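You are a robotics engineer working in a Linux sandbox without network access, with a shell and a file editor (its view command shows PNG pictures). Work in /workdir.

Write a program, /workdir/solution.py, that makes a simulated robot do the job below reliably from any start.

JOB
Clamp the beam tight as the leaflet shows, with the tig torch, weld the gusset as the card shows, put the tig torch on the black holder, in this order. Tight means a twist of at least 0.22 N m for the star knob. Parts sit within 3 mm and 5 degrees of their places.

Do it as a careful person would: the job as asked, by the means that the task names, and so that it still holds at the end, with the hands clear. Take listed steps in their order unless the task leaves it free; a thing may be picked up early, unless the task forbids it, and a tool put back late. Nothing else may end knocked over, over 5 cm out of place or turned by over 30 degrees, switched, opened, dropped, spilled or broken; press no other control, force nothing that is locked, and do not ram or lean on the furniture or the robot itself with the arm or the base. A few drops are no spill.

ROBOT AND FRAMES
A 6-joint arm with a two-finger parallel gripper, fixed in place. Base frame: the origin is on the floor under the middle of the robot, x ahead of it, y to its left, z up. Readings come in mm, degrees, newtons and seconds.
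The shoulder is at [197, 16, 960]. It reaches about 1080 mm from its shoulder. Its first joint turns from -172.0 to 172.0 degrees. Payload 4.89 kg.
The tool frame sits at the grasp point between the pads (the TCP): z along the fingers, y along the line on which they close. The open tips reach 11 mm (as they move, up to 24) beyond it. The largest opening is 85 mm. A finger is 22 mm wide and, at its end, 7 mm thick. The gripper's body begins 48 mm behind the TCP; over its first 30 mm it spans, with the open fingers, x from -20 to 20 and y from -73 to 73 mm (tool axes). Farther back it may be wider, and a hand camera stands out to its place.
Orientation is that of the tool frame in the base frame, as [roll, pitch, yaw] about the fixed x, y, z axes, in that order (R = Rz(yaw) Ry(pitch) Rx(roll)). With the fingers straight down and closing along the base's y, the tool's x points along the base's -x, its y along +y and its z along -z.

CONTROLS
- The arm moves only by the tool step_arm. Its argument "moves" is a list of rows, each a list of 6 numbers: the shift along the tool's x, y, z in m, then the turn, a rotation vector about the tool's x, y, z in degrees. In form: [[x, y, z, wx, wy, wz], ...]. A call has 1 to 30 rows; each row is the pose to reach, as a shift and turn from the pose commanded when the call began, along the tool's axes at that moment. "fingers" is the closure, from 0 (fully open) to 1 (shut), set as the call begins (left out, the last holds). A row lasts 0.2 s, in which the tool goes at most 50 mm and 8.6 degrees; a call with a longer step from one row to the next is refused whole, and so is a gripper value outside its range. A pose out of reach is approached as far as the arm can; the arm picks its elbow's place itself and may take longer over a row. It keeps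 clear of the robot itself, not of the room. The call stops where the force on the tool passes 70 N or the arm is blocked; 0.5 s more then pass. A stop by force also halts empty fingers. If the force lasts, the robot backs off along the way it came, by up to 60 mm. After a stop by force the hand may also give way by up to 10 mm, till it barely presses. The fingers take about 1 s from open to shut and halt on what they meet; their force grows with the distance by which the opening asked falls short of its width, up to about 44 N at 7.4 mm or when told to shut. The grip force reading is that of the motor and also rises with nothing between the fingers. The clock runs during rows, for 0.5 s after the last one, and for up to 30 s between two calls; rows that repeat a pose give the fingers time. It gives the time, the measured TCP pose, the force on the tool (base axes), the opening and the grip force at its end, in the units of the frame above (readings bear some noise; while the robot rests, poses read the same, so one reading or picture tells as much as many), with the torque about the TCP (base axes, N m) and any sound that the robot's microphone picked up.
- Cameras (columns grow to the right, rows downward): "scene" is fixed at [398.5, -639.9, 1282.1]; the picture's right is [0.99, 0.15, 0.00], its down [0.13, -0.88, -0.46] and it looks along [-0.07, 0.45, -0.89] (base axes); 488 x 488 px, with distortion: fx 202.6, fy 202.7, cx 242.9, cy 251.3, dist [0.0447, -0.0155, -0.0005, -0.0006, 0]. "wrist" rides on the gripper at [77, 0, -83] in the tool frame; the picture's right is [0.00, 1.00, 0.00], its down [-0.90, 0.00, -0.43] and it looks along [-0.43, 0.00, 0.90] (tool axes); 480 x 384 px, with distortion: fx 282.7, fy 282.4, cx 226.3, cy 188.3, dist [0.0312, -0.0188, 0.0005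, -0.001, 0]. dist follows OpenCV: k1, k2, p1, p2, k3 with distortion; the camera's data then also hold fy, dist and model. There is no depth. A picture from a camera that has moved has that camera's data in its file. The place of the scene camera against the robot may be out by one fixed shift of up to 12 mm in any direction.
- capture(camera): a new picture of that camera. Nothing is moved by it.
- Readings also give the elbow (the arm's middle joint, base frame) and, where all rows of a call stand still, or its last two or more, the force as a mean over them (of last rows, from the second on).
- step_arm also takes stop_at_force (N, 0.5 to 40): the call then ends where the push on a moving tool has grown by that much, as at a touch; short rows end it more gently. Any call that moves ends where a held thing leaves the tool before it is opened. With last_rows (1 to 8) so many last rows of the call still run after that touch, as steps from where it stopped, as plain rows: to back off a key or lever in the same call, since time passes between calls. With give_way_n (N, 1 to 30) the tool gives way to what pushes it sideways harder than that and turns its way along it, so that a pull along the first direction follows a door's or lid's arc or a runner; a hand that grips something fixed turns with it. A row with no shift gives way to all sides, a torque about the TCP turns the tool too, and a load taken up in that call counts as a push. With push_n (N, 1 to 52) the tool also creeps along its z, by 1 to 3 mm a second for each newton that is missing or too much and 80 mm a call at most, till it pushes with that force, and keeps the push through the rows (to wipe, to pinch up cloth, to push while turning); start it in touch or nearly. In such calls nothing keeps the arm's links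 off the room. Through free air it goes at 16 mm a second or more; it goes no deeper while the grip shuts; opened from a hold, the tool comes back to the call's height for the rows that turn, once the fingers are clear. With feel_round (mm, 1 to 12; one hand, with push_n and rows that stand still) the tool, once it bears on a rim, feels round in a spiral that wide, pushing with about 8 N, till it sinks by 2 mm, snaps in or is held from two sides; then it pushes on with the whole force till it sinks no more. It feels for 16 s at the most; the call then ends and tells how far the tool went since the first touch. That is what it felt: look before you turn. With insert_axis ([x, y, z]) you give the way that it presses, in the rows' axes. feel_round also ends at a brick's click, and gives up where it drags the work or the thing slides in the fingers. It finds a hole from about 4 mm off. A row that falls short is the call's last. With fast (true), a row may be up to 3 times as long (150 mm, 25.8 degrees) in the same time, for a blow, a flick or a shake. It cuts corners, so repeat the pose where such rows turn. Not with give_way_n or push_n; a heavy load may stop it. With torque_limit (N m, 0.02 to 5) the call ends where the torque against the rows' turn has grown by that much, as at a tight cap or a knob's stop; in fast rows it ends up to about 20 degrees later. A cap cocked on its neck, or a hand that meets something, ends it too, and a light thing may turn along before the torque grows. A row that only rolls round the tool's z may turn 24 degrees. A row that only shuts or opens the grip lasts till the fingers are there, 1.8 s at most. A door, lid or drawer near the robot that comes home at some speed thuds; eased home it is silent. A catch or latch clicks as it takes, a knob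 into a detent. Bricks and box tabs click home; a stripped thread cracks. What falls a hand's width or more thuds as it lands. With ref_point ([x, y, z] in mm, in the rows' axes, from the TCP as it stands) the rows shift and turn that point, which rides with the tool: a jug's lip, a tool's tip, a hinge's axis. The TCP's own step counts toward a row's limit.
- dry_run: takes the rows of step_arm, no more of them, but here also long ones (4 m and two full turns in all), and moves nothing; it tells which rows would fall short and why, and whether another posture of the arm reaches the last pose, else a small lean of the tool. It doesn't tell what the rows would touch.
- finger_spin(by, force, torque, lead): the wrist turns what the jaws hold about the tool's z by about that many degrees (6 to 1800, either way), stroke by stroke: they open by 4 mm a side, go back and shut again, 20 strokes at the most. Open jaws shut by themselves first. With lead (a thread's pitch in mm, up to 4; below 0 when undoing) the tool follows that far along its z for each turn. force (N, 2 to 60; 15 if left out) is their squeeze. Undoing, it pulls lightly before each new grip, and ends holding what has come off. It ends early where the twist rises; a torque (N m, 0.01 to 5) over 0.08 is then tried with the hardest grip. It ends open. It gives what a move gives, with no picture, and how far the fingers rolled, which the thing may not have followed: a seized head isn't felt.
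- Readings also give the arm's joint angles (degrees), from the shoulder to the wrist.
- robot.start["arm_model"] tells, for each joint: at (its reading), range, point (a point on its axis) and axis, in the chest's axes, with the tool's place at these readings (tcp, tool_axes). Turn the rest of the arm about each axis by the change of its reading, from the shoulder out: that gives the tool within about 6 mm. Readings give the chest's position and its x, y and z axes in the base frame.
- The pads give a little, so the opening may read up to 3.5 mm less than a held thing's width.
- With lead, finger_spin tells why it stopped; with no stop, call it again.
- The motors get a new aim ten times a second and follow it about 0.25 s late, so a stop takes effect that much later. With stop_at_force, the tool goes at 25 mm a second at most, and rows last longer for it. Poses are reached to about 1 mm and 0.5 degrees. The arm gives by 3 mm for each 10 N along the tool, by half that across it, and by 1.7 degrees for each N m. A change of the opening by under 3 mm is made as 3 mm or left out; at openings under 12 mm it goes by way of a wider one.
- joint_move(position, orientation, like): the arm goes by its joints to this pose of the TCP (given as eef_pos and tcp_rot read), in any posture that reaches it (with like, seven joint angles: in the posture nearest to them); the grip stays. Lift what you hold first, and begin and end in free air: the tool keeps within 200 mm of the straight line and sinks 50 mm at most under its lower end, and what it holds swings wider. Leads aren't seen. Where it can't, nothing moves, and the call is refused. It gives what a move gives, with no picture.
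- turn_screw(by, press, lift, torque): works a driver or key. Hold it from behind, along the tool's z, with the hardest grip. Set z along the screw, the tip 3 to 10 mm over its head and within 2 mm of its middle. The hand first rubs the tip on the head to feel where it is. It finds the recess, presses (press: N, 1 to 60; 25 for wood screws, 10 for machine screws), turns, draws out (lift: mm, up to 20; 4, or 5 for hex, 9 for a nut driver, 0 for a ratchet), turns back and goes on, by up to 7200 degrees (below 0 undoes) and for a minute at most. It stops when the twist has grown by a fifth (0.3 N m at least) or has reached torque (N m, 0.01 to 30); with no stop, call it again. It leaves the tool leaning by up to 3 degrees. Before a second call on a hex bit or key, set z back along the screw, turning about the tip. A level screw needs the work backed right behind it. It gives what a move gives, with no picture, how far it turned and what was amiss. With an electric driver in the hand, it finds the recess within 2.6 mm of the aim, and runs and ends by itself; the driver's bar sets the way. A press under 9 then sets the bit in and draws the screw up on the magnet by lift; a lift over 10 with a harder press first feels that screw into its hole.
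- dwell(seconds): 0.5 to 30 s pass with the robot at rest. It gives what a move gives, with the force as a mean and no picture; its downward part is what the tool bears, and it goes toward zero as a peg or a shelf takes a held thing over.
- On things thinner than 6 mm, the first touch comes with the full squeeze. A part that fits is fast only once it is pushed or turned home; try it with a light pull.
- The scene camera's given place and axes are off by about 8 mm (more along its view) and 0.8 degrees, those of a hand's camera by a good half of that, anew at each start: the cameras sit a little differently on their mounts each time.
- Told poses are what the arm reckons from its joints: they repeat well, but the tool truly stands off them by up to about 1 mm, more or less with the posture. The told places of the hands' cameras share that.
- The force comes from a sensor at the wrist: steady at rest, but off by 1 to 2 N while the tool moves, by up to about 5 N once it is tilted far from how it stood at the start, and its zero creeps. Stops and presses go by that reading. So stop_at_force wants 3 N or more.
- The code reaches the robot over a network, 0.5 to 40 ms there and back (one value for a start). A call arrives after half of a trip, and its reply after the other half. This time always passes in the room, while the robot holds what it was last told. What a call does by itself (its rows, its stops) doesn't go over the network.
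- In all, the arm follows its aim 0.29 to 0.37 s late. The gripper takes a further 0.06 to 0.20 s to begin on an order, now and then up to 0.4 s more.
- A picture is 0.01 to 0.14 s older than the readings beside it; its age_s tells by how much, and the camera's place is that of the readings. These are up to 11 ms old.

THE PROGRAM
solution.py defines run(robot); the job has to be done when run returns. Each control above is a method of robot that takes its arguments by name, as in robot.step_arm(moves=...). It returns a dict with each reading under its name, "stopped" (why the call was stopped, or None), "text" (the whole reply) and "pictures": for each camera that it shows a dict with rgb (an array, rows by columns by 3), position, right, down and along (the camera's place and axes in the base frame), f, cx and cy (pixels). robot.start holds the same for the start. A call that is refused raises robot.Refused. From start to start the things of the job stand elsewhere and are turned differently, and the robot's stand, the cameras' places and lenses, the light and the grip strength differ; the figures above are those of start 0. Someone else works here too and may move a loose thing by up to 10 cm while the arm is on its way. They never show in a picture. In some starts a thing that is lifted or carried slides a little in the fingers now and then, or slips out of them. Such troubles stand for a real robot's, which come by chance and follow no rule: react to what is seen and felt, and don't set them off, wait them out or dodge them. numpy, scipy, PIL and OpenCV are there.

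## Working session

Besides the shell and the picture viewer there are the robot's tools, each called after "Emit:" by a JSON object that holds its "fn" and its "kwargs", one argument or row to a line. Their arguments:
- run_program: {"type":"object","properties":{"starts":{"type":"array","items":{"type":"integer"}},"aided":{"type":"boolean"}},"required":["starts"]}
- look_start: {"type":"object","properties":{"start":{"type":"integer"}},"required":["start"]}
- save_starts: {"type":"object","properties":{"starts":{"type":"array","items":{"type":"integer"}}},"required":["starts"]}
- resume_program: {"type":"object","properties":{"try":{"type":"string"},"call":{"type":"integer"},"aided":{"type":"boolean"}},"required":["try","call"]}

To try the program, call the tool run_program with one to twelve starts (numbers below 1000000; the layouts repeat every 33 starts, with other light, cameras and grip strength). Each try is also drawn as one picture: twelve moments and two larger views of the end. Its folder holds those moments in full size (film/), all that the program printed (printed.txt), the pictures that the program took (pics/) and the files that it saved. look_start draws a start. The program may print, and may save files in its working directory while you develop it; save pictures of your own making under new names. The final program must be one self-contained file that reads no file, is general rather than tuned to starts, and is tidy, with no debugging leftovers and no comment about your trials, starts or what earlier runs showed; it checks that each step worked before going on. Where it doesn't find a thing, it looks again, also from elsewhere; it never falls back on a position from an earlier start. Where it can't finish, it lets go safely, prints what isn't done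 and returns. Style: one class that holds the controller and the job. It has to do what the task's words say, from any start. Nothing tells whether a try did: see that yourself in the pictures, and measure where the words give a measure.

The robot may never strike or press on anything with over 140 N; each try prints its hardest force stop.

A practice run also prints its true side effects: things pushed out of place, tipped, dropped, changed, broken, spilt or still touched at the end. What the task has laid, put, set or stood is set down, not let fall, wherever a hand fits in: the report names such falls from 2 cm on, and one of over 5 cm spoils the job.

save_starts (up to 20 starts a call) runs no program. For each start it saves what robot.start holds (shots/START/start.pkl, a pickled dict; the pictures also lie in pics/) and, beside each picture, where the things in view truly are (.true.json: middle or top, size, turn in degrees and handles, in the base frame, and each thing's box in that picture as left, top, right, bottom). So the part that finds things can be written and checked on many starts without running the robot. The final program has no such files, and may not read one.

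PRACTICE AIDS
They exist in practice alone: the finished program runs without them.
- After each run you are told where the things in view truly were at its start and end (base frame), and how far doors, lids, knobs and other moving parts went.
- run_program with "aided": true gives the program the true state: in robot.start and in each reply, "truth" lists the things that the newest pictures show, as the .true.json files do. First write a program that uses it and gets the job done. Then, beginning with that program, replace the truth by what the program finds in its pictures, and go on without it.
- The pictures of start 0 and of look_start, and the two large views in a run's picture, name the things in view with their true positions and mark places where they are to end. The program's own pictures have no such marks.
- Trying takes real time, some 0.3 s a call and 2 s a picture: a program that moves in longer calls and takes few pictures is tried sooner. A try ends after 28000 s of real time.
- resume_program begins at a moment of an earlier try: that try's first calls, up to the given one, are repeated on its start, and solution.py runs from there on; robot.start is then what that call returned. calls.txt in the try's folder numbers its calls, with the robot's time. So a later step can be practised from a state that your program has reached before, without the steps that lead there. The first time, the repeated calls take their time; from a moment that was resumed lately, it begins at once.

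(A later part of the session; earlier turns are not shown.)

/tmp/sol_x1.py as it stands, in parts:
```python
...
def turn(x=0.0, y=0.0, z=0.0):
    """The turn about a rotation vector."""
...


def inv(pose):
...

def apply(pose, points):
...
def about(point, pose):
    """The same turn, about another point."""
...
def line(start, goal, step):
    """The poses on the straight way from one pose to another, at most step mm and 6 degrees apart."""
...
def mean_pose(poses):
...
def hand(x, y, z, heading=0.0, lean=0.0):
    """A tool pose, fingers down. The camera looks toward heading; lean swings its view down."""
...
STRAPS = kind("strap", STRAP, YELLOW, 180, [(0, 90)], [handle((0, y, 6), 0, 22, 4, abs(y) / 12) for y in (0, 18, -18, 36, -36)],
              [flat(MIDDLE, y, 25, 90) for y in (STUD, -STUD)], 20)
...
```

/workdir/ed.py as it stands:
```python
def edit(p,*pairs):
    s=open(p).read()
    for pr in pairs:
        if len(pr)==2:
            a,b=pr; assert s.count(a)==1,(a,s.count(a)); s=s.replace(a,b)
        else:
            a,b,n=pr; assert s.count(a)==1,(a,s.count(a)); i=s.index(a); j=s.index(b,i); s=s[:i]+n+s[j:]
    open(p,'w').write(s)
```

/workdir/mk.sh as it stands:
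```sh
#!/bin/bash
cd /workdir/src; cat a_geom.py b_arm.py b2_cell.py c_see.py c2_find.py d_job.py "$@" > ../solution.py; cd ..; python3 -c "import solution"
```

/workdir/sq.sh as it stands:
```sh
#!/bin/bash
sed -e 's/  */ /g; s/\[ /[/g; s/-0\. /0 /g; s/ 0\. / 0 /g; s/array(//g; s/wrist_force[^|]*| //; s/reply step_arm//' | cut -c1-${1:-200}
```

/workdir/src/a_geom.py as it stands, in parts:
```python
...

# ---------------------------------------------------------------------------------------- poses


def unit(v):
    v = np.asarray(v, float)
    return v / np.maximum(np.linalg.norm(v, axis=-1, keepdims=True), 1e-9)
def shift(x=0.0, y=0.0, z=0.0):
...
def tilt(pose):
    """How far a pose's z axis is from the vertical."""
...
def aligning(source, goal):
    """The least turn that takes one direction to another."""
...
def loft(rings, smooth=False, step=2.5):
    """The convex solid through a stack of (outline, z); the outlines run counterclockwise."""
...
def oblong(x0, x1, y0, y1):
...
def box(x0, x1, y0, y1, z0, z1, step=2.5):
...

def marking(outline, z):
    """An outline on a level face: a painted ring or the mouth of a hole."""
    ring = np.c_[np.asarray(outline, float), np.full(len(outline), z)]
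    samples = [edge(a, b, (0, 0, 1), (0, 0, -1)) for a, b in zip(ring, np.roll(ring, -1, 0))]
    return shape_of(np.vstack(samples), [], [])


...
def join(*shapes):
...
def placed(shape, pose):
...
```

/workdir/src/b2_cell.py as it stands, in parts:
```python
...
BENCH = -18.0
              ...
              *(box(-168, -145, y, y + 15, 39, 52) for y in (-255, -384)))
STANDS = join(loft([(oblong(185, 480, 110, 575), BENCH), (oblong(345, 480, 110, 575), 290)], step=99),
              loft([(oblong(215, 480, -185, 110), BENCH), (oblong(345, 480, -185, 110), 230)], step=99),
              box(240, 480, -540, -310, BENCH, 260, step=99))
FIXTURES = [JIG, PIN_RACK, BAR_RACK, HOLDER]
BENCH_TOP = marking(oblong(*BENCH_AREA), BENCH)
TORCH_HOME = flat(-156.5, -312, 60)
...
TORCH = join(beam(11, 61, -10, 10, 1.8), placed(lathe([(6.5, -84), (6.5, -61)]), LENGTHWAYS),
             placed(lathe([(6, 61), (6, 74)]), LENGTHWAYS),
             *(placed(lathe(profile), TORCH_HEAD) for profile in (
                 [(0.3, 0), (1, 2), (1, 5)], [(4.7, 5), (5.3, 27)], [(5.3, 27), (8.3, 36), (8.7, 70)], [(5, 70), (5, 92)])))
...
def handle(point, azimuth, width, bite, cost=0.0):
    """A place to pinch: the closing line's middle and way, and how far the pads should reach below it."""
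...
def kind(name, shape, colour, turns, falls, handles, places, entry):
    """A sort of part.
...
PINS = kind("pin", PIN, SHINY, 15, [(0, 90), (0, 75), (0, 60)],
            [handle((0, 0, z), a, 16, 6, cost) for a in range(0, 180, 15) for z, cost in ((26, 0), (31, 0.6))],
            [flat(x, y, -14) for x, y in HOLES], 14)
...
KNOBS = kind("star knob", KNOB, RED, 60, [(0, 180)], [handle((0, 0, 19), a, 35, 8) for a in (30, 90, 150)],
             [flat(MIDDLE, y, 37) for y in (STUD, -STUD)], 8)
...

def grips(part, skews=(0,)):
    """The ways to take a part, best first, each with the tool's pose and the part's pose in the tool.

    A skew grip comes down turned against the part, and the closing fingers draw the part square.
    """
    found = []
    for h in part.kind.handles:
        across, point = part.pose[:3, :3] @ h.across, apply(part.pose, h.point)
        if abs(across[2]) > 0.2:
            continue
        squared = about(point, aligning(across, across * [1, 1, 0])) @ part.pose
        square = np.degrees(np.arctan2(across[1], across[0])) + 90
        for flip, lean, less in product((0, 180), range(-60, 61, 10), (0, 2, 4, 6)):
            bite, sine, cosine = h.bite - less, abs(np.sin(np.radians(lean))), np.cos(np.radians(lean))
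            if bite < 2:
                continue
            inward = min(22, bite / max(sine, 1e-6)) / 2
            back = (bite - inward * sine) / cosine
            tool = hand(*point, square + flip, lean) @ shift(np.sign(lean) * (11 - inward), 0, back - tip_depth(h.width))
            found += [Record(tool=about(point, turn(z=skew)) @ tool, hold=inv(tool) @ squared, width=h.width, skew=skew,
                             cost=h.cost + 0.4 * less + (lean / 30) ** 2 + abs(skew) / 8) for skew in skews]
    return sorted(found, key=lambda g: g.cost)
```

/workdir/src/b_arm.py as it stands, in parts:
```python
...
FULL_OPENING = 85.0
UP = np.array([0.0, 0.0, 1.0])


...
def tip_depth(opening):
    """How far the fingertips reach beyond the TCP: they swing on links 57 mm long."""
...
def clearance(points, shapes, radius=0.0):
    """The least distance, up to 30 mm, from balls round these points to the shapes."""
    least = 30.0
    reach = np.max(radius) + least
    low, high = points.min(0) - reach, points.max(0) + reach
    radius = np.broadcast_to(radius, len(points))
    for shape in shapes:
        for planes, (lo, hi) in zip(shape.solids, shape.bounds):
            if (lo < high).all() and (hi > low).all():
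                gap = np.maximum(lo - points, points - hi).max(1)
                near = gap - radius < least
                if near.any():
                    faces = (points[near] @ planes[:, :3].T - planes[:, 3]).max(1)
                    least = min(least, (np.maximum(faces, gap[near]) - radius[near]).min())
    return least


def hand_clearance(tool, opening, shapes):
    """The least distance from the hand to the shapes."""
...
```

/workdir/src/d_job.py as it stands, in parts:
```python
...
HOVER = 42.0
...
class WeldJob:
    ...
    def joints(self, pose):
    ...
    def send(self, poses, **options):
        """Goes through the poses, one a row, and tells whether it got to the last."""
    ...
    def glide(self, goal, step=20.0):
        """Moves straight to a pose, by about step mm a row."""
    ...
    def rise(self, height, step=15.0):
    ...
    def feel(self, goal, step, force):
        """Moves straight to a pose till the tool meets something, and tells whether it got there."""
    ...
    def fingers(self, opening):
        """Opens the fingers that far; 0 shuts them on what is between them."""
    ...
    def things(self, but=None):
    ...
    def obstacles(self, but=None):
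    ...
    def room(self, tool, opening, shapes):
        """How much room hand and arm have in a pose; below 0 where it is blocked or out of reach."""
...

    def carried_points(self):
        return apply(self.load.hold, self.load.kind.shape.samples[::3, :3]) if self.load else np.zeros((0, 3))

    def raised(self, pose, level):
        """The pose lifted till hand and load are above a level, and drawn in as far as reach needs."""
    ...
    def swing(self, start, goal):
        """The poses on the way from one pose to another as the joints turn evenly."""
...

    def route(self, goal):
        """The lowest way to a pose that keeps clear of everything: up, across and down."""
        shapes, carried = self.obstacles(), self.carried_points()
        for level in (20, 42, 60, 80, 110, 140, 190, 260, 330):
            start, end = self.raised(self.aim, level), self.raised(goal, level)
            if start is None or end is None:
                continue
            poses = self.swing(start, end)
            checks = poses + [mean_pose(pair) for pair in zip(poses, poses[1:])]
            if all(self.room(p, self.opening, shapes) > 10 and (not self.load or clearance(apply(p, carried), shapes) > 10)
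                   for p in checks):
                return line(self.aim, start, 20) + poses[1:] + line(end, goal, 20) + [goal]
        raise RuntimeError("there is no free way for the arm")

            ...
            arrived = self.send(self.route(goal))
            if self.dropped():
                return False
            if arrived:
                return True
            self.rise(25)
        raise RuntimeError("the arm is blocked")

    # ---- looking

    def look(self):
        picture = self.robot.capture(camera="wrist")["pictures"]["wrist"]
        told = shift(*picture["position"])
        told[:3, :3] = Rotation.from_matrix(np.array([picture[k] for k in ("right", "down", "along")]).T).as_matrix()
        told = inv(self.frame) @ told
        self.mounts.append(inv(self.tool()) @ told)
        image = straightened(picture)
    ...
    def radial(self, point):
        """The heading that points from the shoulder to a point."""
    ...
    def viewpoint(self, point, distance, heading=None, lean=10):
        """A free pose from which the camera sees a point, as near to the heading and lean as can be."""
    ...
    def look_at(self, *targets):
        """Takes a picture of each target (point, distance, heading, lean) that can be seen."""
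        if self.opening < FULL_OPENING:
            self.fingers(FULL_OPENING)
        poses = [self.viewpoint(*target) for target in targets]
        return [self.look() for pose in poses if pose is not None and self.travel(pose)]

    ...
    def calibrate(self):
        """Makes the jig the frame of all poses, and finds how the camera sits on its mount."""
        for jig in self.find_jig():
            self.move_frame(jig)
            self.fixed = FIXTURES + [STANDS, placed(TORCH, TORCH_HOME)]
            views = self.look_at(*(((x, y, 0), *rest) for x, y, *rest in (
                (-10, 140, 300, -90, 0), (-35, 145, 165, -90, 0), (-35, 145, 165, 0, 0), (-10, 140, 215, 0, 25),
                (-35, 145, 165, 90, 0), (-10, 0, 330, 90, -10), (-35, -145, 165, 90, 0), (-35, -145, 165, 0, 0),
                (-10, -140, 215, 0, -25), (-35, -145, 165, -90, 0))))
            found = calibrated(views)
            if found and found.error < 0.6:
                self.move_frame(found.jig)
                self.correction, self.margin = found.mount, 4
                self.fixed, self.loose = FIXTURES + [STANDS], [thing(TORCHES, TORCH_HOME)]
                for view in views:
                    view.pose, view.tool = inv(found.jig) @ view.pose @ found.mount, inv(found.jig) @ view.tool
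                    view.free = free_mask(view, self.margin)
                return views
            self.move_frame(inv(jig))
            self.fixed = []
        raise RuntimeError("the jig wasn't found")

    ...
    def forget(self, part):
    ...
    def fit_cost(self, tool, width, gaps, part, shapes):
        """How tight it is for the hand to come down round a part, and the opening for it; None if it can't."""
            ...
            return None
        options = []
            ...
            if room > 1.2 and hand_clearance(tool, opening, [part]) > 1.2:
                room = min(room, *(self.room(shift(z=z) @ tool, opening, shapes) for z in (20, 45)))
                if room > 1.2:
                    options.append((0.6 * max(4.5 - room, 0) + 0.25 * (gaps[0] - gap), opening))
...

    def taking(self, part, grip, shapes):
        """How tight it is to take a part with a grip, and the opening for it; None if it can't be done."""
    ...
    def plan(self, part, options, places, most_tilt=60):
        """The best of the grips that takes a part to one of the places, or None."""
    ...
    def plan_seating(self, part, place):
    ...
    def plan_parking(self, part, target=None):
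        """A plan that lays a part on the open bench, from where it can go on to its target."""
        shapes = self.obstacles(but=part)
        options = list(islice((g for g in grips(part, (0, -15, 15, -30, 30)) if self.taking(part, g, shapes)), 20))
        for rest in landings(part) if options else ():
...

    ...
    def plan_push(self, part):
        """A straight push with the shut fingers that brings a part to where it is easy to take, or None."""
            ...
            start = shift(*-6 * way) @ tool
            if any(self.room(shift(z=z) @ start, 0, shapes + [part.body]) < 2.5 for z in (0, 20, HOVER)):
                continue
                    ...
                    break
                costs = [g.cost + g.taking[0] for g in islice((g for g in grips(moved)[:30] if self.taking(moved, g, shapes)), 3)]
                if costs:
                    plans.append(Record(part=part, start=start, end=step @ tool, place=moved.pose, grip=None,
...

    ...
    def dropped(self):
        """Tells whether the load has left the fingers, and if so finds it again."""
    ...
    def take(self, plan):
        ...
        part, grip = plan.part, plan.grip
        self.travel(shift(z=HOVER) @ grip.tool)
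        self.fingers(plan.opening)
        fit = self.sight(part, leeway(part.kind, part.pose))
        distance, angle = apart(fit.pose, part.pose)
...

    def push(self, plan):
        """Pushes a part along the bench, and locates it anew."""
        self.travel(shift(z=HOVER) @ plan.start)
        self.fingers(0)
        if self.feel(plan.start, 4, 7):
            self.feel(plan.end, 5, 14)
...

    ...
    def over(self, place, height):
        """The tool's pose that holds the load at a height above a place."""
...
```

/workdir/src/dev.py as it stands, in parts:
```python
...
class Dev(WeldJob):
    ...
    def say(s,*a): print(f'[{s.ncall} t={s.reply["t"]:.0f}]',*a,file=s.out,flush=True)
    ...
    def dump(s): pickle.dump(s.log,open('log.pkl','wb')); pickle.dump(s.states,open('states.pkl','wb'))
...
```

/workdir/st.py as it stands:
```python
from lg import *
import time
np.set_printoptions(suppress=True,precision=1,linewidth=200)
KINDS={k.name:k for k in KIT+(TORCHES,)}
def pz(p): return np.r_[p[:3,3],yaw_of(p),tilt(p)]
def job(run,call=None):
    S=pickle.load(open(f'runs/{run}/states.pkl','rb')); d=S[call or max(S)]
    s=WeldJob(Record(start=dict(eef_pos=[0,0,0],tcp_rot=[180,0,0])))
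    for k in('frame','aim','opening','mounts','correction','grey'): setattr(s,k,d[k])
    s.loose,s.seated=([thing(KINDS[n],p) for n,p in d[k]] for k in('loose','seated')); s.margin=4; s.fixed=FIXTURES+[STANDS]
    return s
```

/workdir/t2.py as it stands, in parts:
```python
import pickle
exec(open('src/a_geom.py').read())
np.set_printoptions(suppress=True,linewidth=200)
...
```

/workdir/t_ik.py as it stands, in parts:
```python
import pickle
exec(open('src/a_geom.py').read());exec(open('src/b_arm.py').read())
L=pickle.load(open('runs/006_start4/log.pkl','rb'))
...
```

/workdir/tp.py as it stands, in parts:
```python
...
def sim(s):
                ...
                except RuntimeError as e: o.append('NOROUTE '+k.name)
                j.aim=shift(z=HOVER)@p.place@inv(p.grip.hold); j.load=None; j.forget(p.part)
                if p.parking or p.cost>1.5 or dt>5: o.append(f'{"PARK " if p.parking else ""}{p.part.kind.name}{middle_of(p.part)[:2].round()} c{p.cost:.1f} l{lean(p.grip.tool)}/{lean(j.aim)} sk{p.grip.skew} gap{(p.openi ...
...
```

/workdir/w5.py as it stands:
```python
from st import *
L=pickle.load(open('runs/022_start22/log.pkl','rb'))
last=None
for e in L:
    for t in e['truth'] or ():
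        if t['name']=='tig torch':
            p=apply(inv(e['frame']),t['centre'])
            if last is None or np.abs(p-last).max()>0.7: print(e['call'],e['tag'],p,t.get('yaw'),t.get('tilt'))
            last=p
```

View /workdir/v/a.png

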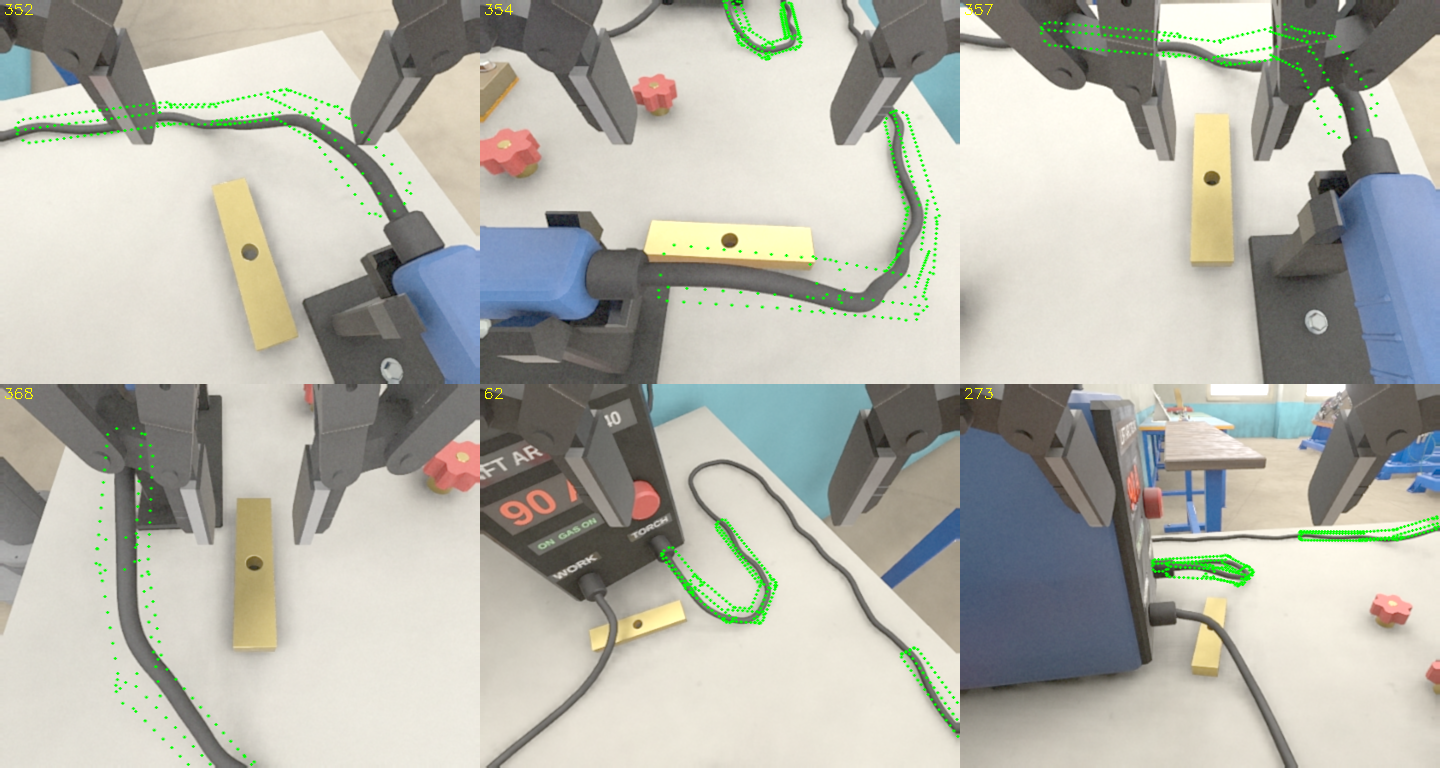

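```bash
cd /workdir && export OMP_NUM_THREADS=1 && python3 - <<'E'
from ed import edit
edit('src/a_geom.py',('def marking(outline, z):','''def cable(radius, *points):
    """A chain of square rods through the points."""
    return join(*(placed(box(-radius, radius, -radius, radius, -2, np.linalg.norm(way) + 2, 99), shift(*a) @ aligning(UP, unit(way)))
                  for a, way in zip(points, np.diff(points, axis=0))))


def marking(outline, z):'''),
('# ---------------------------------------------------------------------------------------- poses\n\n','# ---------------------------------------------------------------------------------------- poses\n\nUP = np.array([0.0, 0.0, 1.0])\n\n'))
edit('src/b_arm.py',('UP = np.array([0.0, 0.0, 1.0])\n',''))
edit('src/b2_cell.py',('STANDS = join(','FIXTURES =','''PLACARDS = join(loft([(oblong(185, 480, 110, 575), BENCH), (oblong(345, 480, 110, 575), 290)], step=99),
                loft([(oblong(215, 480, -185, 110), BENCH), (oblong(345, 480, -185, 110), 230)], step=99))
WELDER = join(box(246, 520, -441, -301, BENCH, 186), box(255, 520, -390, -352, 186, 240), box(226, 246, -428, -388, 75, 115),
              *(box(223, 246, y - 14, y + 14, 9, 37) for y in (-332, -408)))
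LEAD = join(cable(7, (-156.5, -400, 60), (-156.5, -440, 52), (-153, -473, 28), (-125, -508, -3), (-85, -539, -15), (10, -555, -15)),
            cable(7, (228, -408, 23), (190, -413, 16), (150, -429, -8), (134, -452, -15), (155, -485, -15), (250, -487, -15)))
SURROUNDINGS = [PLACARDS, WELDER, LEAD]
'''))
s=open('src/d_job.py').read().replace('FIXTURES + [STANDS, placed(TORCH, TORCH_HOME)]','FIXTURES + SURROUNDINGS + [placed(TORCH, TORCH_HOME)]').replace('FIXTURES + [STANDS]','FIXTURES + SURROUNDINGS'); open('src/d_job.py','w').write(s)
E
sed -i 's/FIXTURES+\[STANDS\]/FIXTURES+SURROUNDINGS/' st.py tp.py src/dev.py; cat > w8.py <<'E'
from st import *
j=job('022_start4',349)
k=[t for t in j.loose if t.kind is KNOBS][0]; print(pz(k.pose),[(t.kind.name,pz(t.pose)) for t in j.loose],j.radial(k.pose[:3,3]))
sh=j.obstacles(but=k)
G=grips(k,(0,-15,15,-30,30)); n=0
for g in G:
    q=[j.joints(shift(z=z)@g.tool) is not None for z in(-4,0,50)]
    if any(q): n+=1; print(q,round(tilt(g.tool)),g.skew,round(g.cost,1),j.joints(g.tool),[round(j.room(g.tool,o,sh),1) for o in (44,52,60)],j.taking(k,g,sh)) if n<25 else 0
print(len(G),n)
E
python3 w8.py
```

```text
[ 132.9 -313.9  -18.    46.1    0. ] [('tig torch', array([-156.5, -312. ,   60. ,    0. ,    0. ])), ('star knob', array([ 132.9, -313.9,  -18. ,   46.1,    0. ]))] -32.8282527102255
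[True, True, True] 40 0 1.8 [-44.9  82.   25.6 143.2  70.6 155.2] [np.float64(-5.1), np.float64(-5.1), np.float64(-5.1)] None
[True, True, True] 40 0 1.8 [-44.9  82.   25.6 143.2  70.6 -24.8] [np.float64(-5.1), np.float64(-5.1), np.float64(-5.1)] None
[True, True, True] 40 0 2.6 [-44.9  81.9  25.4 143.   70.6 155.2] [np.float64(-3.1), np.float64(-3.1), np.float64(-3.1)] None
[True, True, True] 40 0 2.6 [-44.9  81.9  25.4 143.   70.6 -24.8] [np.float64(-3.1), np.float64(-3.1), np.float64(-3.1)] None
[True, True, True] 50 0 2.8 [-46.   81.6  33.2 160.   65.9 158. ] [np.float64(-40.8), np.float64(-40.8), np.float64(-40.8)] None
[True, True, True] 50 0 2.8 [-46.   81.6  33.2 160.   65.9 -22. ] [np.float64(-40.8), np.float64(-40.8), np.float64(-40.8)] None
[True, True, True] 40 0 3.4 [-44.9  81.8  25.3 142.8  70.6 155.2] [np.float64(-1.2), np.float64(-1.2), np.float64(-1.2)] None
[True, True, True] 40 0 3.4 [-44.9  81.8  25.3 142.8  70.6 -24.8] [np.float64(-1.2), np.float64(-1.2), np.float64(-1.2)] None
[True, True, True] 50 0 3.6 [-46.   81.4  33.5 160.   65.9 158. ] [np.float64(-41.3), np.float64(-41.3), np.float64(-41.3)] None
[True, True, True] 50 0 3.6 [-46.   81.4  33.5 160.   65.9 -22. ] [np.float64(-41.3), np.float64(-41.3), np.float64(-41.3)] None
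[True, True, True] 40 -15 3.7 [-42.3  80.6  29.1 149.   81.4 169.6] [np.float64(-9.9), np.float64(-9.9), np.float64(-9.9)] None
[True, True, True] 40 15 3.7 [-47.   87.6  12.3 129.1  61.4 139.4] [np.float64(-7.1), np.float64(-7.1), np.float64(-7.1)] None
[True, True, True] 40 -15 3.7 [-42.3  80.6  29.1 149.   81.4 -10.4] [np.float64(-9.9), np.float64(-9.9), np.float64(-9.9)] None
[True, True, True] 40 15 3.7 [-47.   87.6  12.3 129.1  61.4 -40.6] [np.float64(-7.1), np.float64(-7.1), np.float64(-7.1)] None
[True, True, True] 40 15 3.7 [-36.8  86.4  16.7 140.9 103.9  17.2] [np.float64(0.5), np.float64(0.5), np.float64(0.5)] None
[True, True, True] 40 15 3.7 [ -36.8   86.4   16.7  140.9  103.9 -162.8] [np.float64(0.5), np.float64(0.5), np.float64(0.5)] None
[True, True, True] 60 0 4.0 [-46.9  84.9  33.9 174.2  61.8 161.9] [-1.0, -1.0, -1.0] None
[True, True, True] 60 0 4.0 [-46.9  84.9  33.9 174.2  61.8 -18.1] [-1.0, -1.0, -1.0] None
[True, True, True] 40 0 4.2 [-44.9  81.7  25.2 142.6  70.6 155.2] [np.float64(0.8), np.float64(0.8), np.float64(0.8)] None
[True, True, True] 40 0 4.2 [-44.9  81.7  25.2 142.6  70.6 -24.8] [np.float64(0.8), np.float64(0.8), np.float64(0.8)] None
[True, True, True] 50 0 4.4 [-46.   81.1  33.7 160.   65.9 158. ] [np.float64(-41.9), np.float64(-41.9), np.float64(-41.9)] None
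[True, True, True] 50 0 4.4 [-46.   81.1  33.7 160.   65.9 -22. ] [np.float64(-41.9), np.float64(-41.9), np.float64(-41.9)] None
[True, True, True] 40 -15 4.5 [-42.3  80.5  29.  148.8  81.4 169.6] [np.float64(-7.9), np.float64(-7.9), np.float64(-7.9)] None
[True, True, True] 40 15 4.5 [-47.   87.5  12.1 128.8  61.4 139.4] [np.float64(-5.2), np.float64(-5.2), np.float64(-5.2)] None
1560 116
```

```bash
cd /workdir && export OMP_NUM_THREADS=1 && cat > w8.py <<'E'
from st import *
j=job('022_start4',349)
k=[t for t in j.loose if t.kind is KNOBS][0]
sh=j.obstacles(but=k); names=['JIG','PINR','BARR','HOLDER','PLAC','WELDER','LEAD']+[t.kind.name for t in j.things(but=k)]
p=apply(k.pose,(0,0,19))
for lean in (28,30,32,34,36,38,40,42,44,46,50):
    row=[]
    for az in range(-75,16,7):
        best=None
        T=hand(*p,az+180,-lean) if 0 else None
        for T in (hand(*p,az,-lean),hand(*p,az+180,lean)):
            T=T@shift(0,0,8-tip_depth(35))
            if j.joints(T) is None or j.joints(shift(z=50)@T) is None: continue
            r=[j.room(T,49,[s]) for s in sh]; i=int(np.argmin(r))
            if best is None or r[i]>best[0]: best=(r[i],names[i][:3])
        row.append(f'{best[0]:4.0f}{best[1]}' if best else '   -   ')
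    print(lean,' '.join(row))
E
python3 w8.py
```

```text
28    -       -       -       -       -       -       -       -       -       -       -       -       -   
30    -       -       -       -       -       -       -       -       -       -       -       -       -   
32    -       -       -       -      12tig   14tig   16tig   14tig   18tig    -       -       -       -   
34    -       -       -       9tig    6tig    5tig    8tig    6tig   10tig   15tig    -       -       -   
36    -       -       -       0tig    1tig   -3tig   -0tig   -2tig    2tig    8tig    1tig    -       -   
38    -       -       1tig   -9tig   -8tig  -12tig   -9tig   -6tig   -6tig   -0tig   -5tig    -       -   
40    -       -      -4tig  -13tig  -17tig  -19tig  -17tig  -13tig  -15tig   -9tig  -10tig  -11tig    -   
42    -       -     -10tig  -15tig  -26tig  -24tig  -26tig  -22tig  -23tig  -17tig  -15tig  -18tig    -   
44    -       -     -16sta  -19sta  -34tig  -33tig  -35tig  -31tig  -31tig  -25tig  -20tig  -23tig    -   
46    -     -22sta  -26sta  -26sta  -37tig  -42tig  -44tig  -40tig  -35tig  -34tig  -25tig  -26tig    -   
50    -     -41sta  -39sta  -24tig  -41tig  -51tig  -50tig  -48tig  -43tig  -40tig  -37tig  -33HOL  -24HOL
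```

```bash
cd /workdir && export OMP_NUM_THREADS=1 && sed -i 's/022_start22/'"'+sys.argv[1]+'"'/; 1a import sys' w5.py && for r in 022_start4 022_start2 022_start24 022_start31 022_start18; do echo $r; python3 w5.py $r | head -8; done; awk '/===== strap/{f=1} f' runs/022_start4/dev.txt | grep -v '\]  \. ' | ./sq.sh 170 | head -30
```

```text
022_start4
2 cal [ 645. -547.  805.] -90.0 0
6 cal [-155.4 -303.2   43.4] -90.0 0
26 survey [-155.5 -298.1   48.2] -90.0 0
314 hover strap [-155.5 -300.1   48.2] -89.0 0
022_start2
2 cal [ 595. -597.  805.] -90.0 0
6 cal [-158.8 -296.6   46.4] -90.0 0
26 survey [-156.8 -297.2   47.5] -90.0 0
390 grasped tig torch [-155.8 -297.2   47.5] -90.0 0
393 seam [-51.8 -35.2 116.5] -90.0 0
395 held tig torch [ -13.8 -130.2   83.5] -90.0 0
411 seam [-50.8 -35.2 116.5] -90.0 0
413 held tig torch [-155.8 -298.2   78.5] -90.0 0
022_start24
2 cal [ 104. -596.  805.] -135.0 0
6 cal [-150.5 -295.9   49. ] -135.0 0
26 survey [-156.9 -297.    47.4] -135.0 0
409 grasped tig torch [-156.2 -296.3   47.4] -135.0 0
412 seam [-51.4 -33.3 115.4] -135.0 0
414 held tig torch [ -14.7 -129.5   83.4] -135.0 0
431 seam [-51.4 -33.3 116.4] -135.0 1
433 held tig torch [-157.6 -294.9   77.4] -135.0 1
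022_start31
2 cal [  69. -843.  805.] -135.0 0
6 cal [-149.  -292.8   54. ] -135.0 0
26 survey [-155.8 -296.9   47.7] -135.0 0
022_start18
2 cal [596.  34. 805.] -45.0 0
14 cal [-156.7 -298.1   52.2] -45.0 0
34 survey [-155.  -297.7   47.2] -45.0 0
[286 t=491] ===== strap [8.5 -105. ]
[286 t=491] plan strap [44.8 -403.4 -18. 35.9 0 ] c2.1 lean 30/30 skew 0 open 36/30 5s
[291 t=504] locate strap [44.8 -403.4 -18. 35.9 0 ] -> close [[45.3, -404.1, -18. , 35.9, 0 ])] d[0. 0.3 0 0. 0 0 ] sup 0.73 col 0.70 seen 226
[291 t=504] plan strap [45.3 -404.1 -18. 35.9 0 ] c2.1 lean 30/30 skew 0 open 36/30 0s
[294 t=508] hover strap d[0.4 0 0 0. 0 0. ] sup 0.83 col 0.81 seen 95
[298 t=512] grasped [-0.6 0.2 1. 0.1 0.5 0 ] sup 0.92 w 22.0 true [-1.9 -0.2 -0.3] tilt 0/0
[299 t=514] take True 22.0 hold dev [-0.2 0 -0.3 0 0 0 ]
[301 t=519] held [-0.1 0 0.2 0 -0.1 0 ] sup 0.87 w 22.0 true [-1.4 -0.1 -1. ] tilt 0/0 
[303 t=525] felt at [0.4 -0.4 4. ] F [-0.9 -0.1 1.2] T [-1. -13. 5.]
[303 t=525] lower True [-0.4 -0.4 0 -0.1 0 0.1]
[306 t=528] sits strap d[0. -0.4 0 0. 0 0 ] sup 0.85 col 0.78 seen 88
[306 t=528] ===== strap [8.5 105. ]
[306 t=528] plan strap [-101.2 -213.3 -18. -0.8 0 ] c6.6 lean 40/40 skew 0 open 31/30 4s
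[311 t=547] locate strap [-101.2 -213.3 -18. -0.8 0 ] -> close [[-101. , -213.4, -18. , -0.8, 0 ])] d[0. 0.1 0 0. 0 -0.1] sup 0.75 col 0.80 seen 253
[311 t=547] plan strap [-101. -213.4 -18. -0.8 0 ] c6.5 lean 40/40 skew 0 open 36/30 4s
[314 t=560] hover strap d[0.1 -1. 0 0. 0 0. ] sup 0.85 col 0.78 seen 87
[318 t=564] grasped [0.2 0.1 0.6 0.1 0 0 ] sup 0.85 w 22.0 true [-0.7 0.4 -1.1] tilt 0/0
[319 t=566] take True 22.0 hold dev [-0.3 0 -0.2 0 0. 0 ]
[321 t=572] held [0.1 0.1 -0.2 0 0.2 0 ] sup 0.86 w 22.0 true [-0.7 -0.5 -0.9] tilt 0/0 
[323 t=576] felt at [0.3 -0.1 9.1] F [0.1 -0.4 -1.3] T [6. -2. 8.]
[324 t=579] felt at [0.2 0 4.2] F [-0.7 -0.2 1.3] T [6. 1. 4.]
[324 t=579] lower True [-0.2 -0.7 0.2 -0.3 0.1 -0.1]
[327 t=582] sits strap d[-0.1 0.6 0 0. 0 -0.2] sup 0.93 col 0.76 seen 72
[327 t=582] ===== star knob [8.5 -105. ]
[327 t=582] plan star knob [-11.1 -267.8 -18. 49.4 0 ] c0.3 lean 0/0 skew 0 open 49/43 0s
[331 t=592] hover star knob d[-0.1 -0.6 0 0 0. -0.9] sup 0.63 col 0.89 seen 104
[335 t=596] grasped [0.2 -0.1 1.1 -0.2 0.1 0.1] sup 0.62 w 35.2 true [1.2 0.6 -1.7] tilt 0/0
[336 t=598] take True 35.2 hold dev [0.2 0 0.2 0 0 0 ]
[338 t=601] held [-0.1 0 0. 0 0.8 0 ] sup 0.60 w 35.2 true [0.3 0.8 -0.7] tilt 0/0 
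[340 t=604] felt at [0.2 -0.5 11.8] F [-0.1 -0.4 0.9] T [3. -10. 1.]
```

```bash
cd /workdir && export OMP_NUM_THREADS=1 && python3 - <<'E'
from ed import edit
edit('src/d_job.py',
('    def route(self, goal):','    # ---- looking','''    def route(self, goal, least=0):
        """The lowest way to a pose that keeps clear of everything: up, across and down. None if there is none."""
        shapes, carried = self.obstacles(), self.carried_points()

        def free(poses, margin):
            return all(self.room(p, self.opening, shapes) > margin and clearance(apply(p, carried), shapes) > margin for p in poses)

        for level in (20, 42, 60, 80, 110, 140, 190, 260, 330):
            start, end = self.raised(self.aim, level), self.raised(goal, level)
            if level < least or start is None or end is None:
                continue
            across, down = self.swing(start, end), line(end, goal, 20)
            if free(across + [mean_pose(pair) for pair in zip(across, across[1:])], 10) and free(down, 0):
                return line(self.aim, start, 20) + across[1:] + down + [goal]
        return None

    def travel(self, goal, opening=None):
        """Goes to a pose, and tells whether it got there with what it holds.

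        The fingers narrow before the way and widen after it. After a stop the arm tries a higher way, gently.
        """
        if opening is not None and opening < self.opening:
            self.fingers(opening)
        for least, options in ((0, {}), (140, {"stop_at_force": 15})):
            poses = self.route(goal, least)
            if poses is None:
                break
            arrived = self.send(poses, **options)
            if self.dropped():
                return False
            if arrived:
                if opening is not None and opening > self.opening:
                    self.fingers(opening)
                return True
            self.rise(25)
        if self.load:
            raise RuntimeError(f"there is no free way for the {self.load.kind.name}")
        return False

'''),
('''        if self.opening < FULL_OPENING:
            self.fingers(FULL_OPENING)
        poses = [self.viewpoint(*target) for target in targets]
        return [self.look() for pose in poses if pose is not None and self.travel(pose)]''',
'''        poses = [self.viewpoint(*target) for target in targets]
        return [self.look() for pose in poses if pose is not None and self.travel(pose, FULL_OPENING)]'''),
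('''        self.travel(shift(z=HOVER) @ grip.tool)
        self.fingers(plan.opening)
''','''        if not self.travel(shift(z=HOVER) @ grip.tool, plan.opening):
            self.setbacks.append(grip.tool)
            return False
'''),
('''        self.travel(shift(z=HOVER) @ plan.start)
        self.fingers(0)
        if self.feel(plan.start, 4, 7):''','''        if self.travel(shift(z=HOVER) @ plan.start, 0) and self.feel(plan.start, 4, 7):'''),
('''                room = min(room, *(self.room(shift(z=z) @ tool, opening, shapes) for z in (20, 45)))
''','''                room = min(room, self.headroom(tool, opening, shapes))
'''),
('    def carried_points(self):','''    def headroom(self, tool, opening, shapes):
        """How much room hand and arm have on the way straight down to a pose."""
        return min(*(self.room(shift(z=z) @ tool, opening, shapes) for z in (20, 45)),
                   *(hand_clearance(shift(z=z) @ tool, opening, shapes) for z in (70, 100)))

    def carried_points(self):'''),
('''            if any(self.room(shift(z=z) @ start, 0, shapes + [part.body]) < 2.5 for z in (0, 20, HOVER)):''',
'''            if self.room(start, 0, shapes + [part.body]) < 2.5 or self.headroom(start, 0, shapes + [part.body]) < 2.5:'''),
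('grips(part, (0, -15, 15, -30, 30))','grips(part, (0, -15, 15, -30, 30), 5)'),
)
edit('src/b2_cell.py',('def grips(part, skews=(0,)):','def grips(part, skews=(0,), lean_step=10):'),('range(-60, 61, 10), (0, 2, 4, 6)','range(-60, 61, lean_step), (0, 2, 4, 6)'))
edit('src/b_arm.py',('''    least = 30.0
    reach = np.max(radius) + least
    low, high = points.min(0) - reach, points.max(0) + reach''','''    least = 30.0
    reach = np.max(radius) + least
    low, high = points.min(0, initial=np.inf) - reach, points.max(0, initial=-np.inf) + reach'''))
edit('tp.py',('''                try:
''','''                j.aim=shift(z=HOVER)@p.place''','''                j.opening=min(j.opening,p.opening); r1=j.route(shift(z=HOVER)@p.grip.tool); j.opening=p.grip.width
                j.forget(p.part); j.load=Record(kind=p.part.kind,hold=p.grip.hold); j.aim=shift(z=32)@p.grip.tool
                r2=j.route(j.over(p.place,k.entry+12)); j.opening=p.release
                if r1 is None or r2 is None: o.append(f'NOROUTE {k.name} {r1 is None} {r2 is None}')
'''))
E
./mk.sh dev.py; (python3 tp.py $(seq 0 2 32) > v/tp0.txt 2>&1 &) ; timeout 570 python3 tp.py $(seq 1 2 32) > v/tp1.txt 2>&1; cat v/tp0.txt v/tp1.txt | ./sq.sh 600
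```

```text
0 24s flat bar[-101. -80.] c5.4 l10/10 sk0 gap7.0 8s | strap[-231. -320.] c8.2 l40/40 sk0 gap7.0 2s
2 32s PARK pin[-98. 76.] c0.3 l10/10 sk0 gap7.0 10s | pin[-210. -100.] c6.9 l60/30 sk0 gap7.0 6s | square tube[-173. 108.] c2.0 l10/10 sk0 gap4.5 1s | strap[-79. -309.] c8.2 l40/40 sk0 gap7.0 3s | PARK star knob[44. -343.] c3.1 l25/25 sk0 gap7.0 1s
4 20s PARK pin[115. 193.] c0.0 l0/0 sk0 gap7.0 2s | pin[-60. 260.] c7.0 l40/50 sk0 gap7.0 1s | strap[44. -404.] c2.1 l30/30 sk0 gap7.0 3s | strap[-101. -214.] c6.2 l40/40 sk0 gap7.0 4s | PARK star knob[133. -315.] c10.2 l40/40 sk15 gap10.6 2s
6 15s ['pin'] PARK star knob[141. -332.] c1.4 l25/25 sk0 gap7.0 1s
8 23s strap[-84. -256.] c6.5 l30/30 sk0 gap2.5 7s
10 24s pin[-10. 234.] c9.1 l30/60 sk0 gap2.5 6s
12 29s strap[24. -399.] c0.1 l0/0 sk0 gap7.0 7s | strap[-84. -276.] c4.5 l20/20 sk0 gap2.5 7s
14 28s rib[-116. 446.] c0.1 l0/0 sk0 gap7.0 7s | rib[169. 140.] c6.1 l30/30 sk0 gap7.0 7s
16 12s ['pin', 'pin'] 
1 16s pin[-160. 30.] c2.4 l40/15 sk0 gap7.0 4s | strap[-62. -273.] c2.2 l20/20 sk0 gap2.5 2s
3 11s PARK star knob[-209. -286.] c3.7 l30/30 sk0 gap7.0 2s
5 14s ['strap'] PARK star knob[157. -38.] c2.7 l20/20 sk0 gap7.0 1s
7 11s flat bar[-35. 224.] c2.5 l0/0 sk0 gap3.0 1s
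9 10s 
11 21s PARK pin[101. 126.] c0.2 l0/0 sk0 gap7.0 4s | pin[150. 50.] c7.1 l40/50 sk0 gap7.0 3s | flat bar[-39. 218.] c6.5 l20/20 sk0 gap3.0 3s | PARK star knob[133. -331.] c0.5 l15/15 sk0 gap7.0 0s
13 12s pin[35. 438.] c7.6 l30/60 sk0 gap7.0 2s | strap[87. -239.] c2.2 l30/30 sk0 gap7.0 0s | PARK star knob[148. -52.] c0.1 l5/5 sk0 gap7.0 1s | PARK star knob[-9. -437.] c0.3 l10/10 sk0 gap7.0 1s
15 12s rib[124. 314.] c1.9 l10/10 sk0 gap2.5 1s | PARK star knob[74. -357.] c0.1 l5/5 sk0 gap7.0 0s
17 10s PARK star knob[63. -295.] c1.4 l25/25 sk0 gap7.0 1s
19 7s ['star knob'] 
21 11s PARK rib[136. 343.] c2.4 l25/25 sk0 gap7.0 1s | PARK star knob[151. -104.] c0.6 l15/15 sk0 gap7.0 1s
23 17s strap[-71. -219.] c5.0 l20/20 sk0 gap7.0 5s
25 9s 
27 24s strap[-227. -297.] c12.3 l50/50 sk0 gap2.5 4s | PARK star knob[68. -391.] c0.9 l15/15 sk0 gap7.0 1s
29 12s ['pin'] 
31 36s PARK pin[-171. 139.] c0.1 l0/2 sk0 gap7.0 8s | pin[-210. 260.] c7.1 l40/50 sk0 gap7.0 3s | flat bar[-102. -128.] c2.4 l20/20 sk0 gap3.0 3s | PARK strap[106. -261.] c7.7 l40/40 sk30 gap15.1 3s | PARK star knob[-21. -271.] c0.1 l5/5 sk0 gap7.0 1s
```

```bash
cd /workdir && export OMP_NUM_THREADS=1 && sleep 45; tail -8 v/tp0.txt | ./sq.sh 600; python3 - <<'E'
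from ed import edit
edit('src/b2_cell.py',('def grips(part, skews=(0,), lean_step=10):','''    return sorted(found, key=lambda g: g.cost)''','''def grip_at(part, pinch, flip, lean, bite, skew, cost):
    """The tool's pose, and the part's pose in the tool, for one way to take a part by a handle."""
    across, point = part.pose[:3, :3] @ pinch.across, apply(part.pose, pinch.point)
    squared = about(point, aligning(across, across * [1, 1, 0])) @ part.pose
    sine, cosine = abs(np.sin(np.radians(lean))), np.cos(np.radians(lean))
    inward = min(22, bite / max(sine, 1e-6)) / 2
    tool = hand(*point, np.degrees(np.arctan2(across[1], across[0])) + 90 + flip, lean)
    tool = tool @ shift(np.sign(lean) * (11 - inward), 0, (bite - inward * sine) / cosine - tip_depth(pinch.width))
    return Record(tool=about(point, turn(z=skew)) @ tool, hold=inv(tool) @ squared, width=pinch.width, skew=skew, cost=cost)


def grips(part, skews=(0,), lean_step=10):
    """The ways to take a part, best first.

    A skew grip comes down turned against the part, and the closing fingers draw the part square.
    """
    level = [h for h in part.kind.handles if abs(part.pose[2, :3] @ h.across) <= 0.2]
    ways = [(h, flip, lean, h.bite - less, skew, h.cost + 0.4 * less + (lean / 30) ** 2 + abs(skew) / 8)
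            for h, flip, lean, less, skew in product(level, (0, 180), np.arange(-60, 61, lean_step), (0, 2, 4, 6), skews)
            if h.bite - less >= 2]
    return (grip_at(part, *way) for way in sorted(ways, key=lambda way: way[-1]))
#END'''))
s=open('src/b2_cell.py').read(); s=s[:s.index('#END')]; open('src/b2_cell.py','w').write(s)
edit('src/d_job.py',('grips(part, (0, -15, 15, -30, 30), 5)','grips(part, (0,) if part.kind is PINS and tilt(part.pose) < 10 else (0, -15, 15, -30, 30), 2.5)'),
('''                costs = [g.cost + g.taking[0] for g in islice((g for g in grips(moved)[:30] if self.taking(moved, g, shapes)), 3)]
''','''                easy = (g for g in islice(grips(moved), 30) if self.taking(moved, g, shapes))
                costs = [g.cost + g.taking[0] for g in islice(easy, 3)]
'''))
E
./mk.sh dev.py; python3 tp.py 4 31 | ./sq.sh 600
```

```text
4 20s PARK pin[115. 193.] c0.0 l0/0 sk0 gap7.0 2s | pin[-60. 260.] c7.0 l40/50 sk0 gap7.0 1s | strap[44. -404.] c2.1 l30/30 sk0 gap7.0 3s | strap[-101. -214.] c6.2 l40/40 sk0 gap7.0 4s | PARK star knob[133. -315.] c10.2 l40/40 sk15 gap10.6 2s
6 15s ['pin'] PARK star knob[141. -332.] c1.4 l25/25 sk0 gap7.0 1s
8 23s strap[-84. -256.] c6.5 l30/30 sk0 gap2.5 7s
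10 24s pin[-10. 234.] c9.1 l30/60 sk0 gap2.5 6s
12 29s strap[24. -399.] c0.1 l0/0 sk0 gap7.0 7s | strap[-84. -276.] c4.5 l20/20 sk0 gap2.5 7s
14 28s rib[-116. 446.] c0.1 l0/0 sk0 gap7.0 7s | rib[169. 140.] c6.1 l30/30 sk0 gap7.0 7s
16 12s ['pin', 'pin'] 
18 76s flat bar[-94. -34.] c7.5 l0/0 sk0 gap3.0 17s | strap[-78. -277.] c2.2 l30/30 sk0 gap7.0 5s | PARK strap[193. -346.] c13.3 l45/45 sk30 gap15.1 35s
4 37s PARK pin[115. 193.] c0.0 l0/0 sk0 gap7.0 4s | pin[-60. 260.] c7.0 l40/50 sk0 gap7.0 3s | strap[44. -404.] c2.1 l30/30 sk0 gap7.0 6s | strap[-101. -214.] c6.2 l40/40 sk0 gap7.0 6s | PARK star knob[133. -315.] c4.8 l38/38 sk0 gap7.0 4s
31 36s PARK pin[-171. 139.] c0.1 l0/2 sk0 gap7.0 9s | pin[-210. 260.] c7.1 l40/50 sk0 gap7.0 4s | flat bar[-102. -128.] c2.4 l20/20 sk0 gap3.0 3s | PARK strap[106. -261.] c7.2 l38/38 sk30 gap15.1 4s | PARK star knob[-21. -271.] c0.1 l5/5 sk0 gap7.0 1s
```

```bash
cd /workdir && export OMP_NUM_THREADS=1 && cat > w9.py <<'E'
from st import *
import sys
j=job(sys.argv[1],int(sys.argv[2]))
k=[t for t in j.loose if t.kind is STRAPS][0]; print(pz(k.pose),j.radial(k.pose[:3,3]))
t0=time.time(); p=j.plan_seating(k,STRAPS.places[0]); print('seat',p and (p.cost,tilt(p.grip.tool)),time.time()-t0)
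t0=time.time(); p=j.plan_parking(k,STRAPS.places[0]); print('park',p and (p.cost,p.grip.cost,p.grip.taking,tilt(p.grip.tool),p.grip.skew,pz(p.place),pz(p.grip.tool),j.room(p.grip.tool,p.opening,j.obstacles(but=k))),time.time()-t0)
t0=time.time(); p=j.plan_push(k); print('push',p and (p.cost,pz(p.start),pz(p.end),pz(p.place)),time.time()-t0)
E
python3 w9.py 022_start18 270; python3 w9.py 022_start22 336;  tail -8 v/tp0.txt | ./sq.sh 600
```

```text
[ 194.2 -344.1  -18.   165.3    0. ] -28.070183073560766
seat None 2.894468307495117
park (np.float64(11.188465947308325), np.float64(7.923611111111111), (np.float64(1.9231061967568506), np.float64(52.10511776651529)), np.float64(32.499999999999986), 30, array([ 150. , -340. ,  -18. ,  165.3,    0. ]), array([ 202. , -304. ,   10.2,  105.3,   32.5]), np.float64(2.130532365998363)) 32.08991885185242
push None 0.5328891277313232
[-102.6 -266.1  -18.   176.6    0. ] -29.787252606188467
seat None 3.688473701477051
park None 66.90873074531555
push (np.float64(6.671819130243805), array([-106.7, -333.9,    9.6,  176.6,    0. ]), array([-102.8, -268.1,    9.6,  176.6,    0. ]), array([ -99.1, -206.2,  -18. ,  176.6,    0. ])) 37.35907292366028
12 29s strap[24. -399.] c0.1 l0/0 sk0 gap7.0 7s | strap[-84. -276.] c4.5 l20/20 sk0 gap2.5 7s
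14 28s rib[-116. 446.] c0.1 l0/0 sk0 gap7.0 7s | rib[169. 140.] c6.1 l30/30 sk0 gap7.0 7s
16 12s ['pin', 'pin'] 
18 76s flat bar[-94. -34.] c7.5 l0/0 sk0 gap3.0 17s | strap[-78. -277.] c2.2 l30/30 sk0 gap7.0 5s | PARK strap[193. -346.] c13.3 l45/45 sk30 gap15.1 35s
20 24s PARK pin[-99. 24.] c0.6 l15/15 sk0 gap7.0 6s | pin[-150. 230.] c7.5 l30/60 sk0 gap7.0 2s
22 171s PARK strap[98. -317.] c2.9 l20/20 sk15 gap10.3 71s | strap[-60. -370.] c0.5 l10/10 sk0 gap7.0 7s | FAIL strap [[-103., -267., -12.])]
24 40s PARK pin[107. 74.] c0.2 l0/0 sk0 gap7.0 7s | pin[149. 50.] c6.7 l50/40 sk0 gap7.0 4s | rib[148. 431.] c0.1 l0/0 sk0 gap7.0 7s | PARK rib[82. 232.] c4.0 l20/20 sk0 gap7.0 11s | strap[-73. -335.] c2.1 l20/20 sk0 gap4.5 1s
26 13s PARK star knob[88. -239.] c0.1 l5/5 sk0 gap7.0 2s
```

```bash
cd /workdir && export OMP_NUM_THREADS=1 && cat src/x2.py; cat > src/x3.py <<'E'

def run(robot):
    a=Dev(robot)
    try:
        a.calibrate()
        k=[t for t in a.loose if t.kind is STRAPS][0]
        def truth():
            a.look(); t=[t for t in a.truth if t['name']=='clamp strap']; a.say('truth',[(apply(inv(a.frame),x['centre']),x['yaw']) for x in t])
        top=apply(k.pose,(0,0,12)); a.say(pz(k.pose))
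        T=hand(*top,180,0)@shift(z=-tip_depth(0))
        a.say('room',a.room(T,0,a.obstacles(but=k)),a.headroom(T,0,a.obstacles(but=k)))
        a.say(a.travel(shift(z=HOVER)@T,0)); truth()
        a.glide(shift(z=8)@T); a.feel(shift(z=-3)@T,2,4)
        for n,d in ((6,(10,-15)),(12,(10,-15)),(20,(0,-15))):
            r=a.send(line(a.aim,shift(*d)@a.aim,3),push_n=n); a.say(r,a.tool()[:3,3],a.reply['wrist_force']); truth()
        a.rise(HOVER); truth()
    except Exception: a.say(traceback.format_exc()); raise
    finally: a.dump()
E
python3 res.py 022_start22 336 x3.py; tail -4 v/tp0.txt | ./sq.sh 600
```

```text
def run(robot):
    s=WeldJob(robot); rng=np.random.default_rng(1); out=[]
    s.send(s.swing(s.aim,hand(620,0,1000,0))[1:]); q0=s.joints(s.aim); print(q0)
    while len(out)<1100:
        r=rng.uniform(380,700); z=rng.choice([750,770,800,850,950])+rng.uniform(0,20)
        tool=hand(*apply(flat(60,0,0,rng.uniform(-95,80)),(r,0,z)),rng.uniform(-180,180),rng.uniform(-65,65))
        q=joints_for(tool)
        if q is None or (q[2]<120 and 45<q[4]<135 and rng.random()<0.8): continue
        poses=[posture(p)[0] for p in np.linspace(q0,q,17)][1:]
        rows=[]
        for p in poses:
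            rows.append((twist(inv(s.aim)@p)*[.001,.001,.001,1,1,1]).tolist())
        try: t=robot.dry_run(moves=rows)['text']
        except robot.Refused as e: t='REFUSED '+str(e)
        out.append((q0,q,t))
    import pickle; pickle.dump(out,open('dry.pkl','wb'))
[66, 81, 96, 112, 127, 142, 157, 177, 197, 212, 231, 246, 336, 380, 401, 422]
24 40s PARK pin[107. 74.] c0.2 l0/0 sk0 gap7.0 7s | pin[149. 50.] c6.7 l50/40 sk0 gap7.0 4s | rib[148. 431.] c0.1 l0/0 sk0 gap7.0 7s | PARK rib[82. 232.] c4.0 l20/20 sk0 gap7.0 11s | strap[-73. -335.] c2.1 l20/20 sk0 gap4.5 1s
26 13s PARK star knob[88. -239.] c0.1 l5/5 sk0 gap7.0 2s
28 24s ['star knob'] pin[-89. 34.] c0.5 l10/10 sk0 gap7.0 6s
30 26s PARK pin[102. 438.] c0.3 l0/0 sk0 gap7.0 2s | pin[30. 529.] c7.6 l30/60 sk0 gap7.0 1s | PARK strap[78. -366.] c10.9 l40/40 sk-15 gap10.3 3s | PARK star knob[89. -265.] c1.6 l15/15 sk0 gap7.0 1s
```

Emit:
{"fn": "resume_program", "kwargs": {
  "try": "022_start22",
  "call": 336,
  "aided": true
}}

```text
start 22: the program ran to its end; ended at 595 s after 13 calls; force stops 0; side effects: none; picture: runs/023_start22/film.png
truly, at the start (base frame, mm): locating pin middle [904.0, 200.0, 762.0], turned -160.0 degrees; locating pin middle [928.0, 115.0, 762.0], turned -72.0 degrees; locating pin middle [942.0, 355.0, 762.0], turned -8.0 degrees; locating pin middle [641.0, 329.0, 762.0], turned -172.0 degrees; locating pin middle [714.0, 322.0, 762.0], turned 170.0 degrees; locating pin middle [731.0, 370.0, 762.0], turned 160.0 degrees; short square tube middle [618.0, -70.0, 752.0], turned -92.0 degrees; flat bar middle [675.0, -80.0, 756.0], turned -90.0 degrees; channel rib middle [950.0, 31.0, 752.0], turned -40.0 degrees; channel rib middle [739.0, 233.0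, 752.0], turned -176.0 degrees; gusset middle [657.0, 178.0, 753.0], turned 23.0 degrees; clamp strap middle [900.0, -416.0, 746.0], turned -25.0 degrees; clamp strap middle [699.0, -366.0, 746.0], turned -3.0 degrees; star knob middle [756.0, -360.0, 752.0], turned 27.0 degrees; star knob middle [829.0, -448.0, 752.0], turned -71.0 degrees; tig torch middle [645.0, -397.0, 805.0], turned -90.0 degrees
truly, at the end (base frame, mm): locating pin middle [751.0, 31.0, 767.0], turned -16.0 degrees; locating pin middle [772.0, 70.0, 767.0], turned 55.0 degrees; short square tube middle [772.0, -98.0, 770.0], turned -90.0 degrees; flat bar middle [839.0, -100.0, 770.0], turned -90.0 degrees; channel rib middle [810.0, -244.0, 770.0], turned 90.0 degrees; channel rib middle [810.0, 46.0, 770.0], turned 90.0 degrees; gusset middle [809.0, -99.0, 792.0], turned 90.0 degrees; clamp strap middle [810.0, -205.0, 789.0], turned 90.0 degrees; clamp strap middle [720.0, -410.0, 746.0], turned -3.0 degrees; star knob middle [756.0, -360.0, 752.0], turned 27.0 degrees; star knob middle [829.0, -448.0, 752.0], turned -71.0 degrees; tig torch middle [645.0, -397.0, 805.0], turned -90.0 degrees; tig torch lead middle [921.0, -605.0, 754.0]
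```

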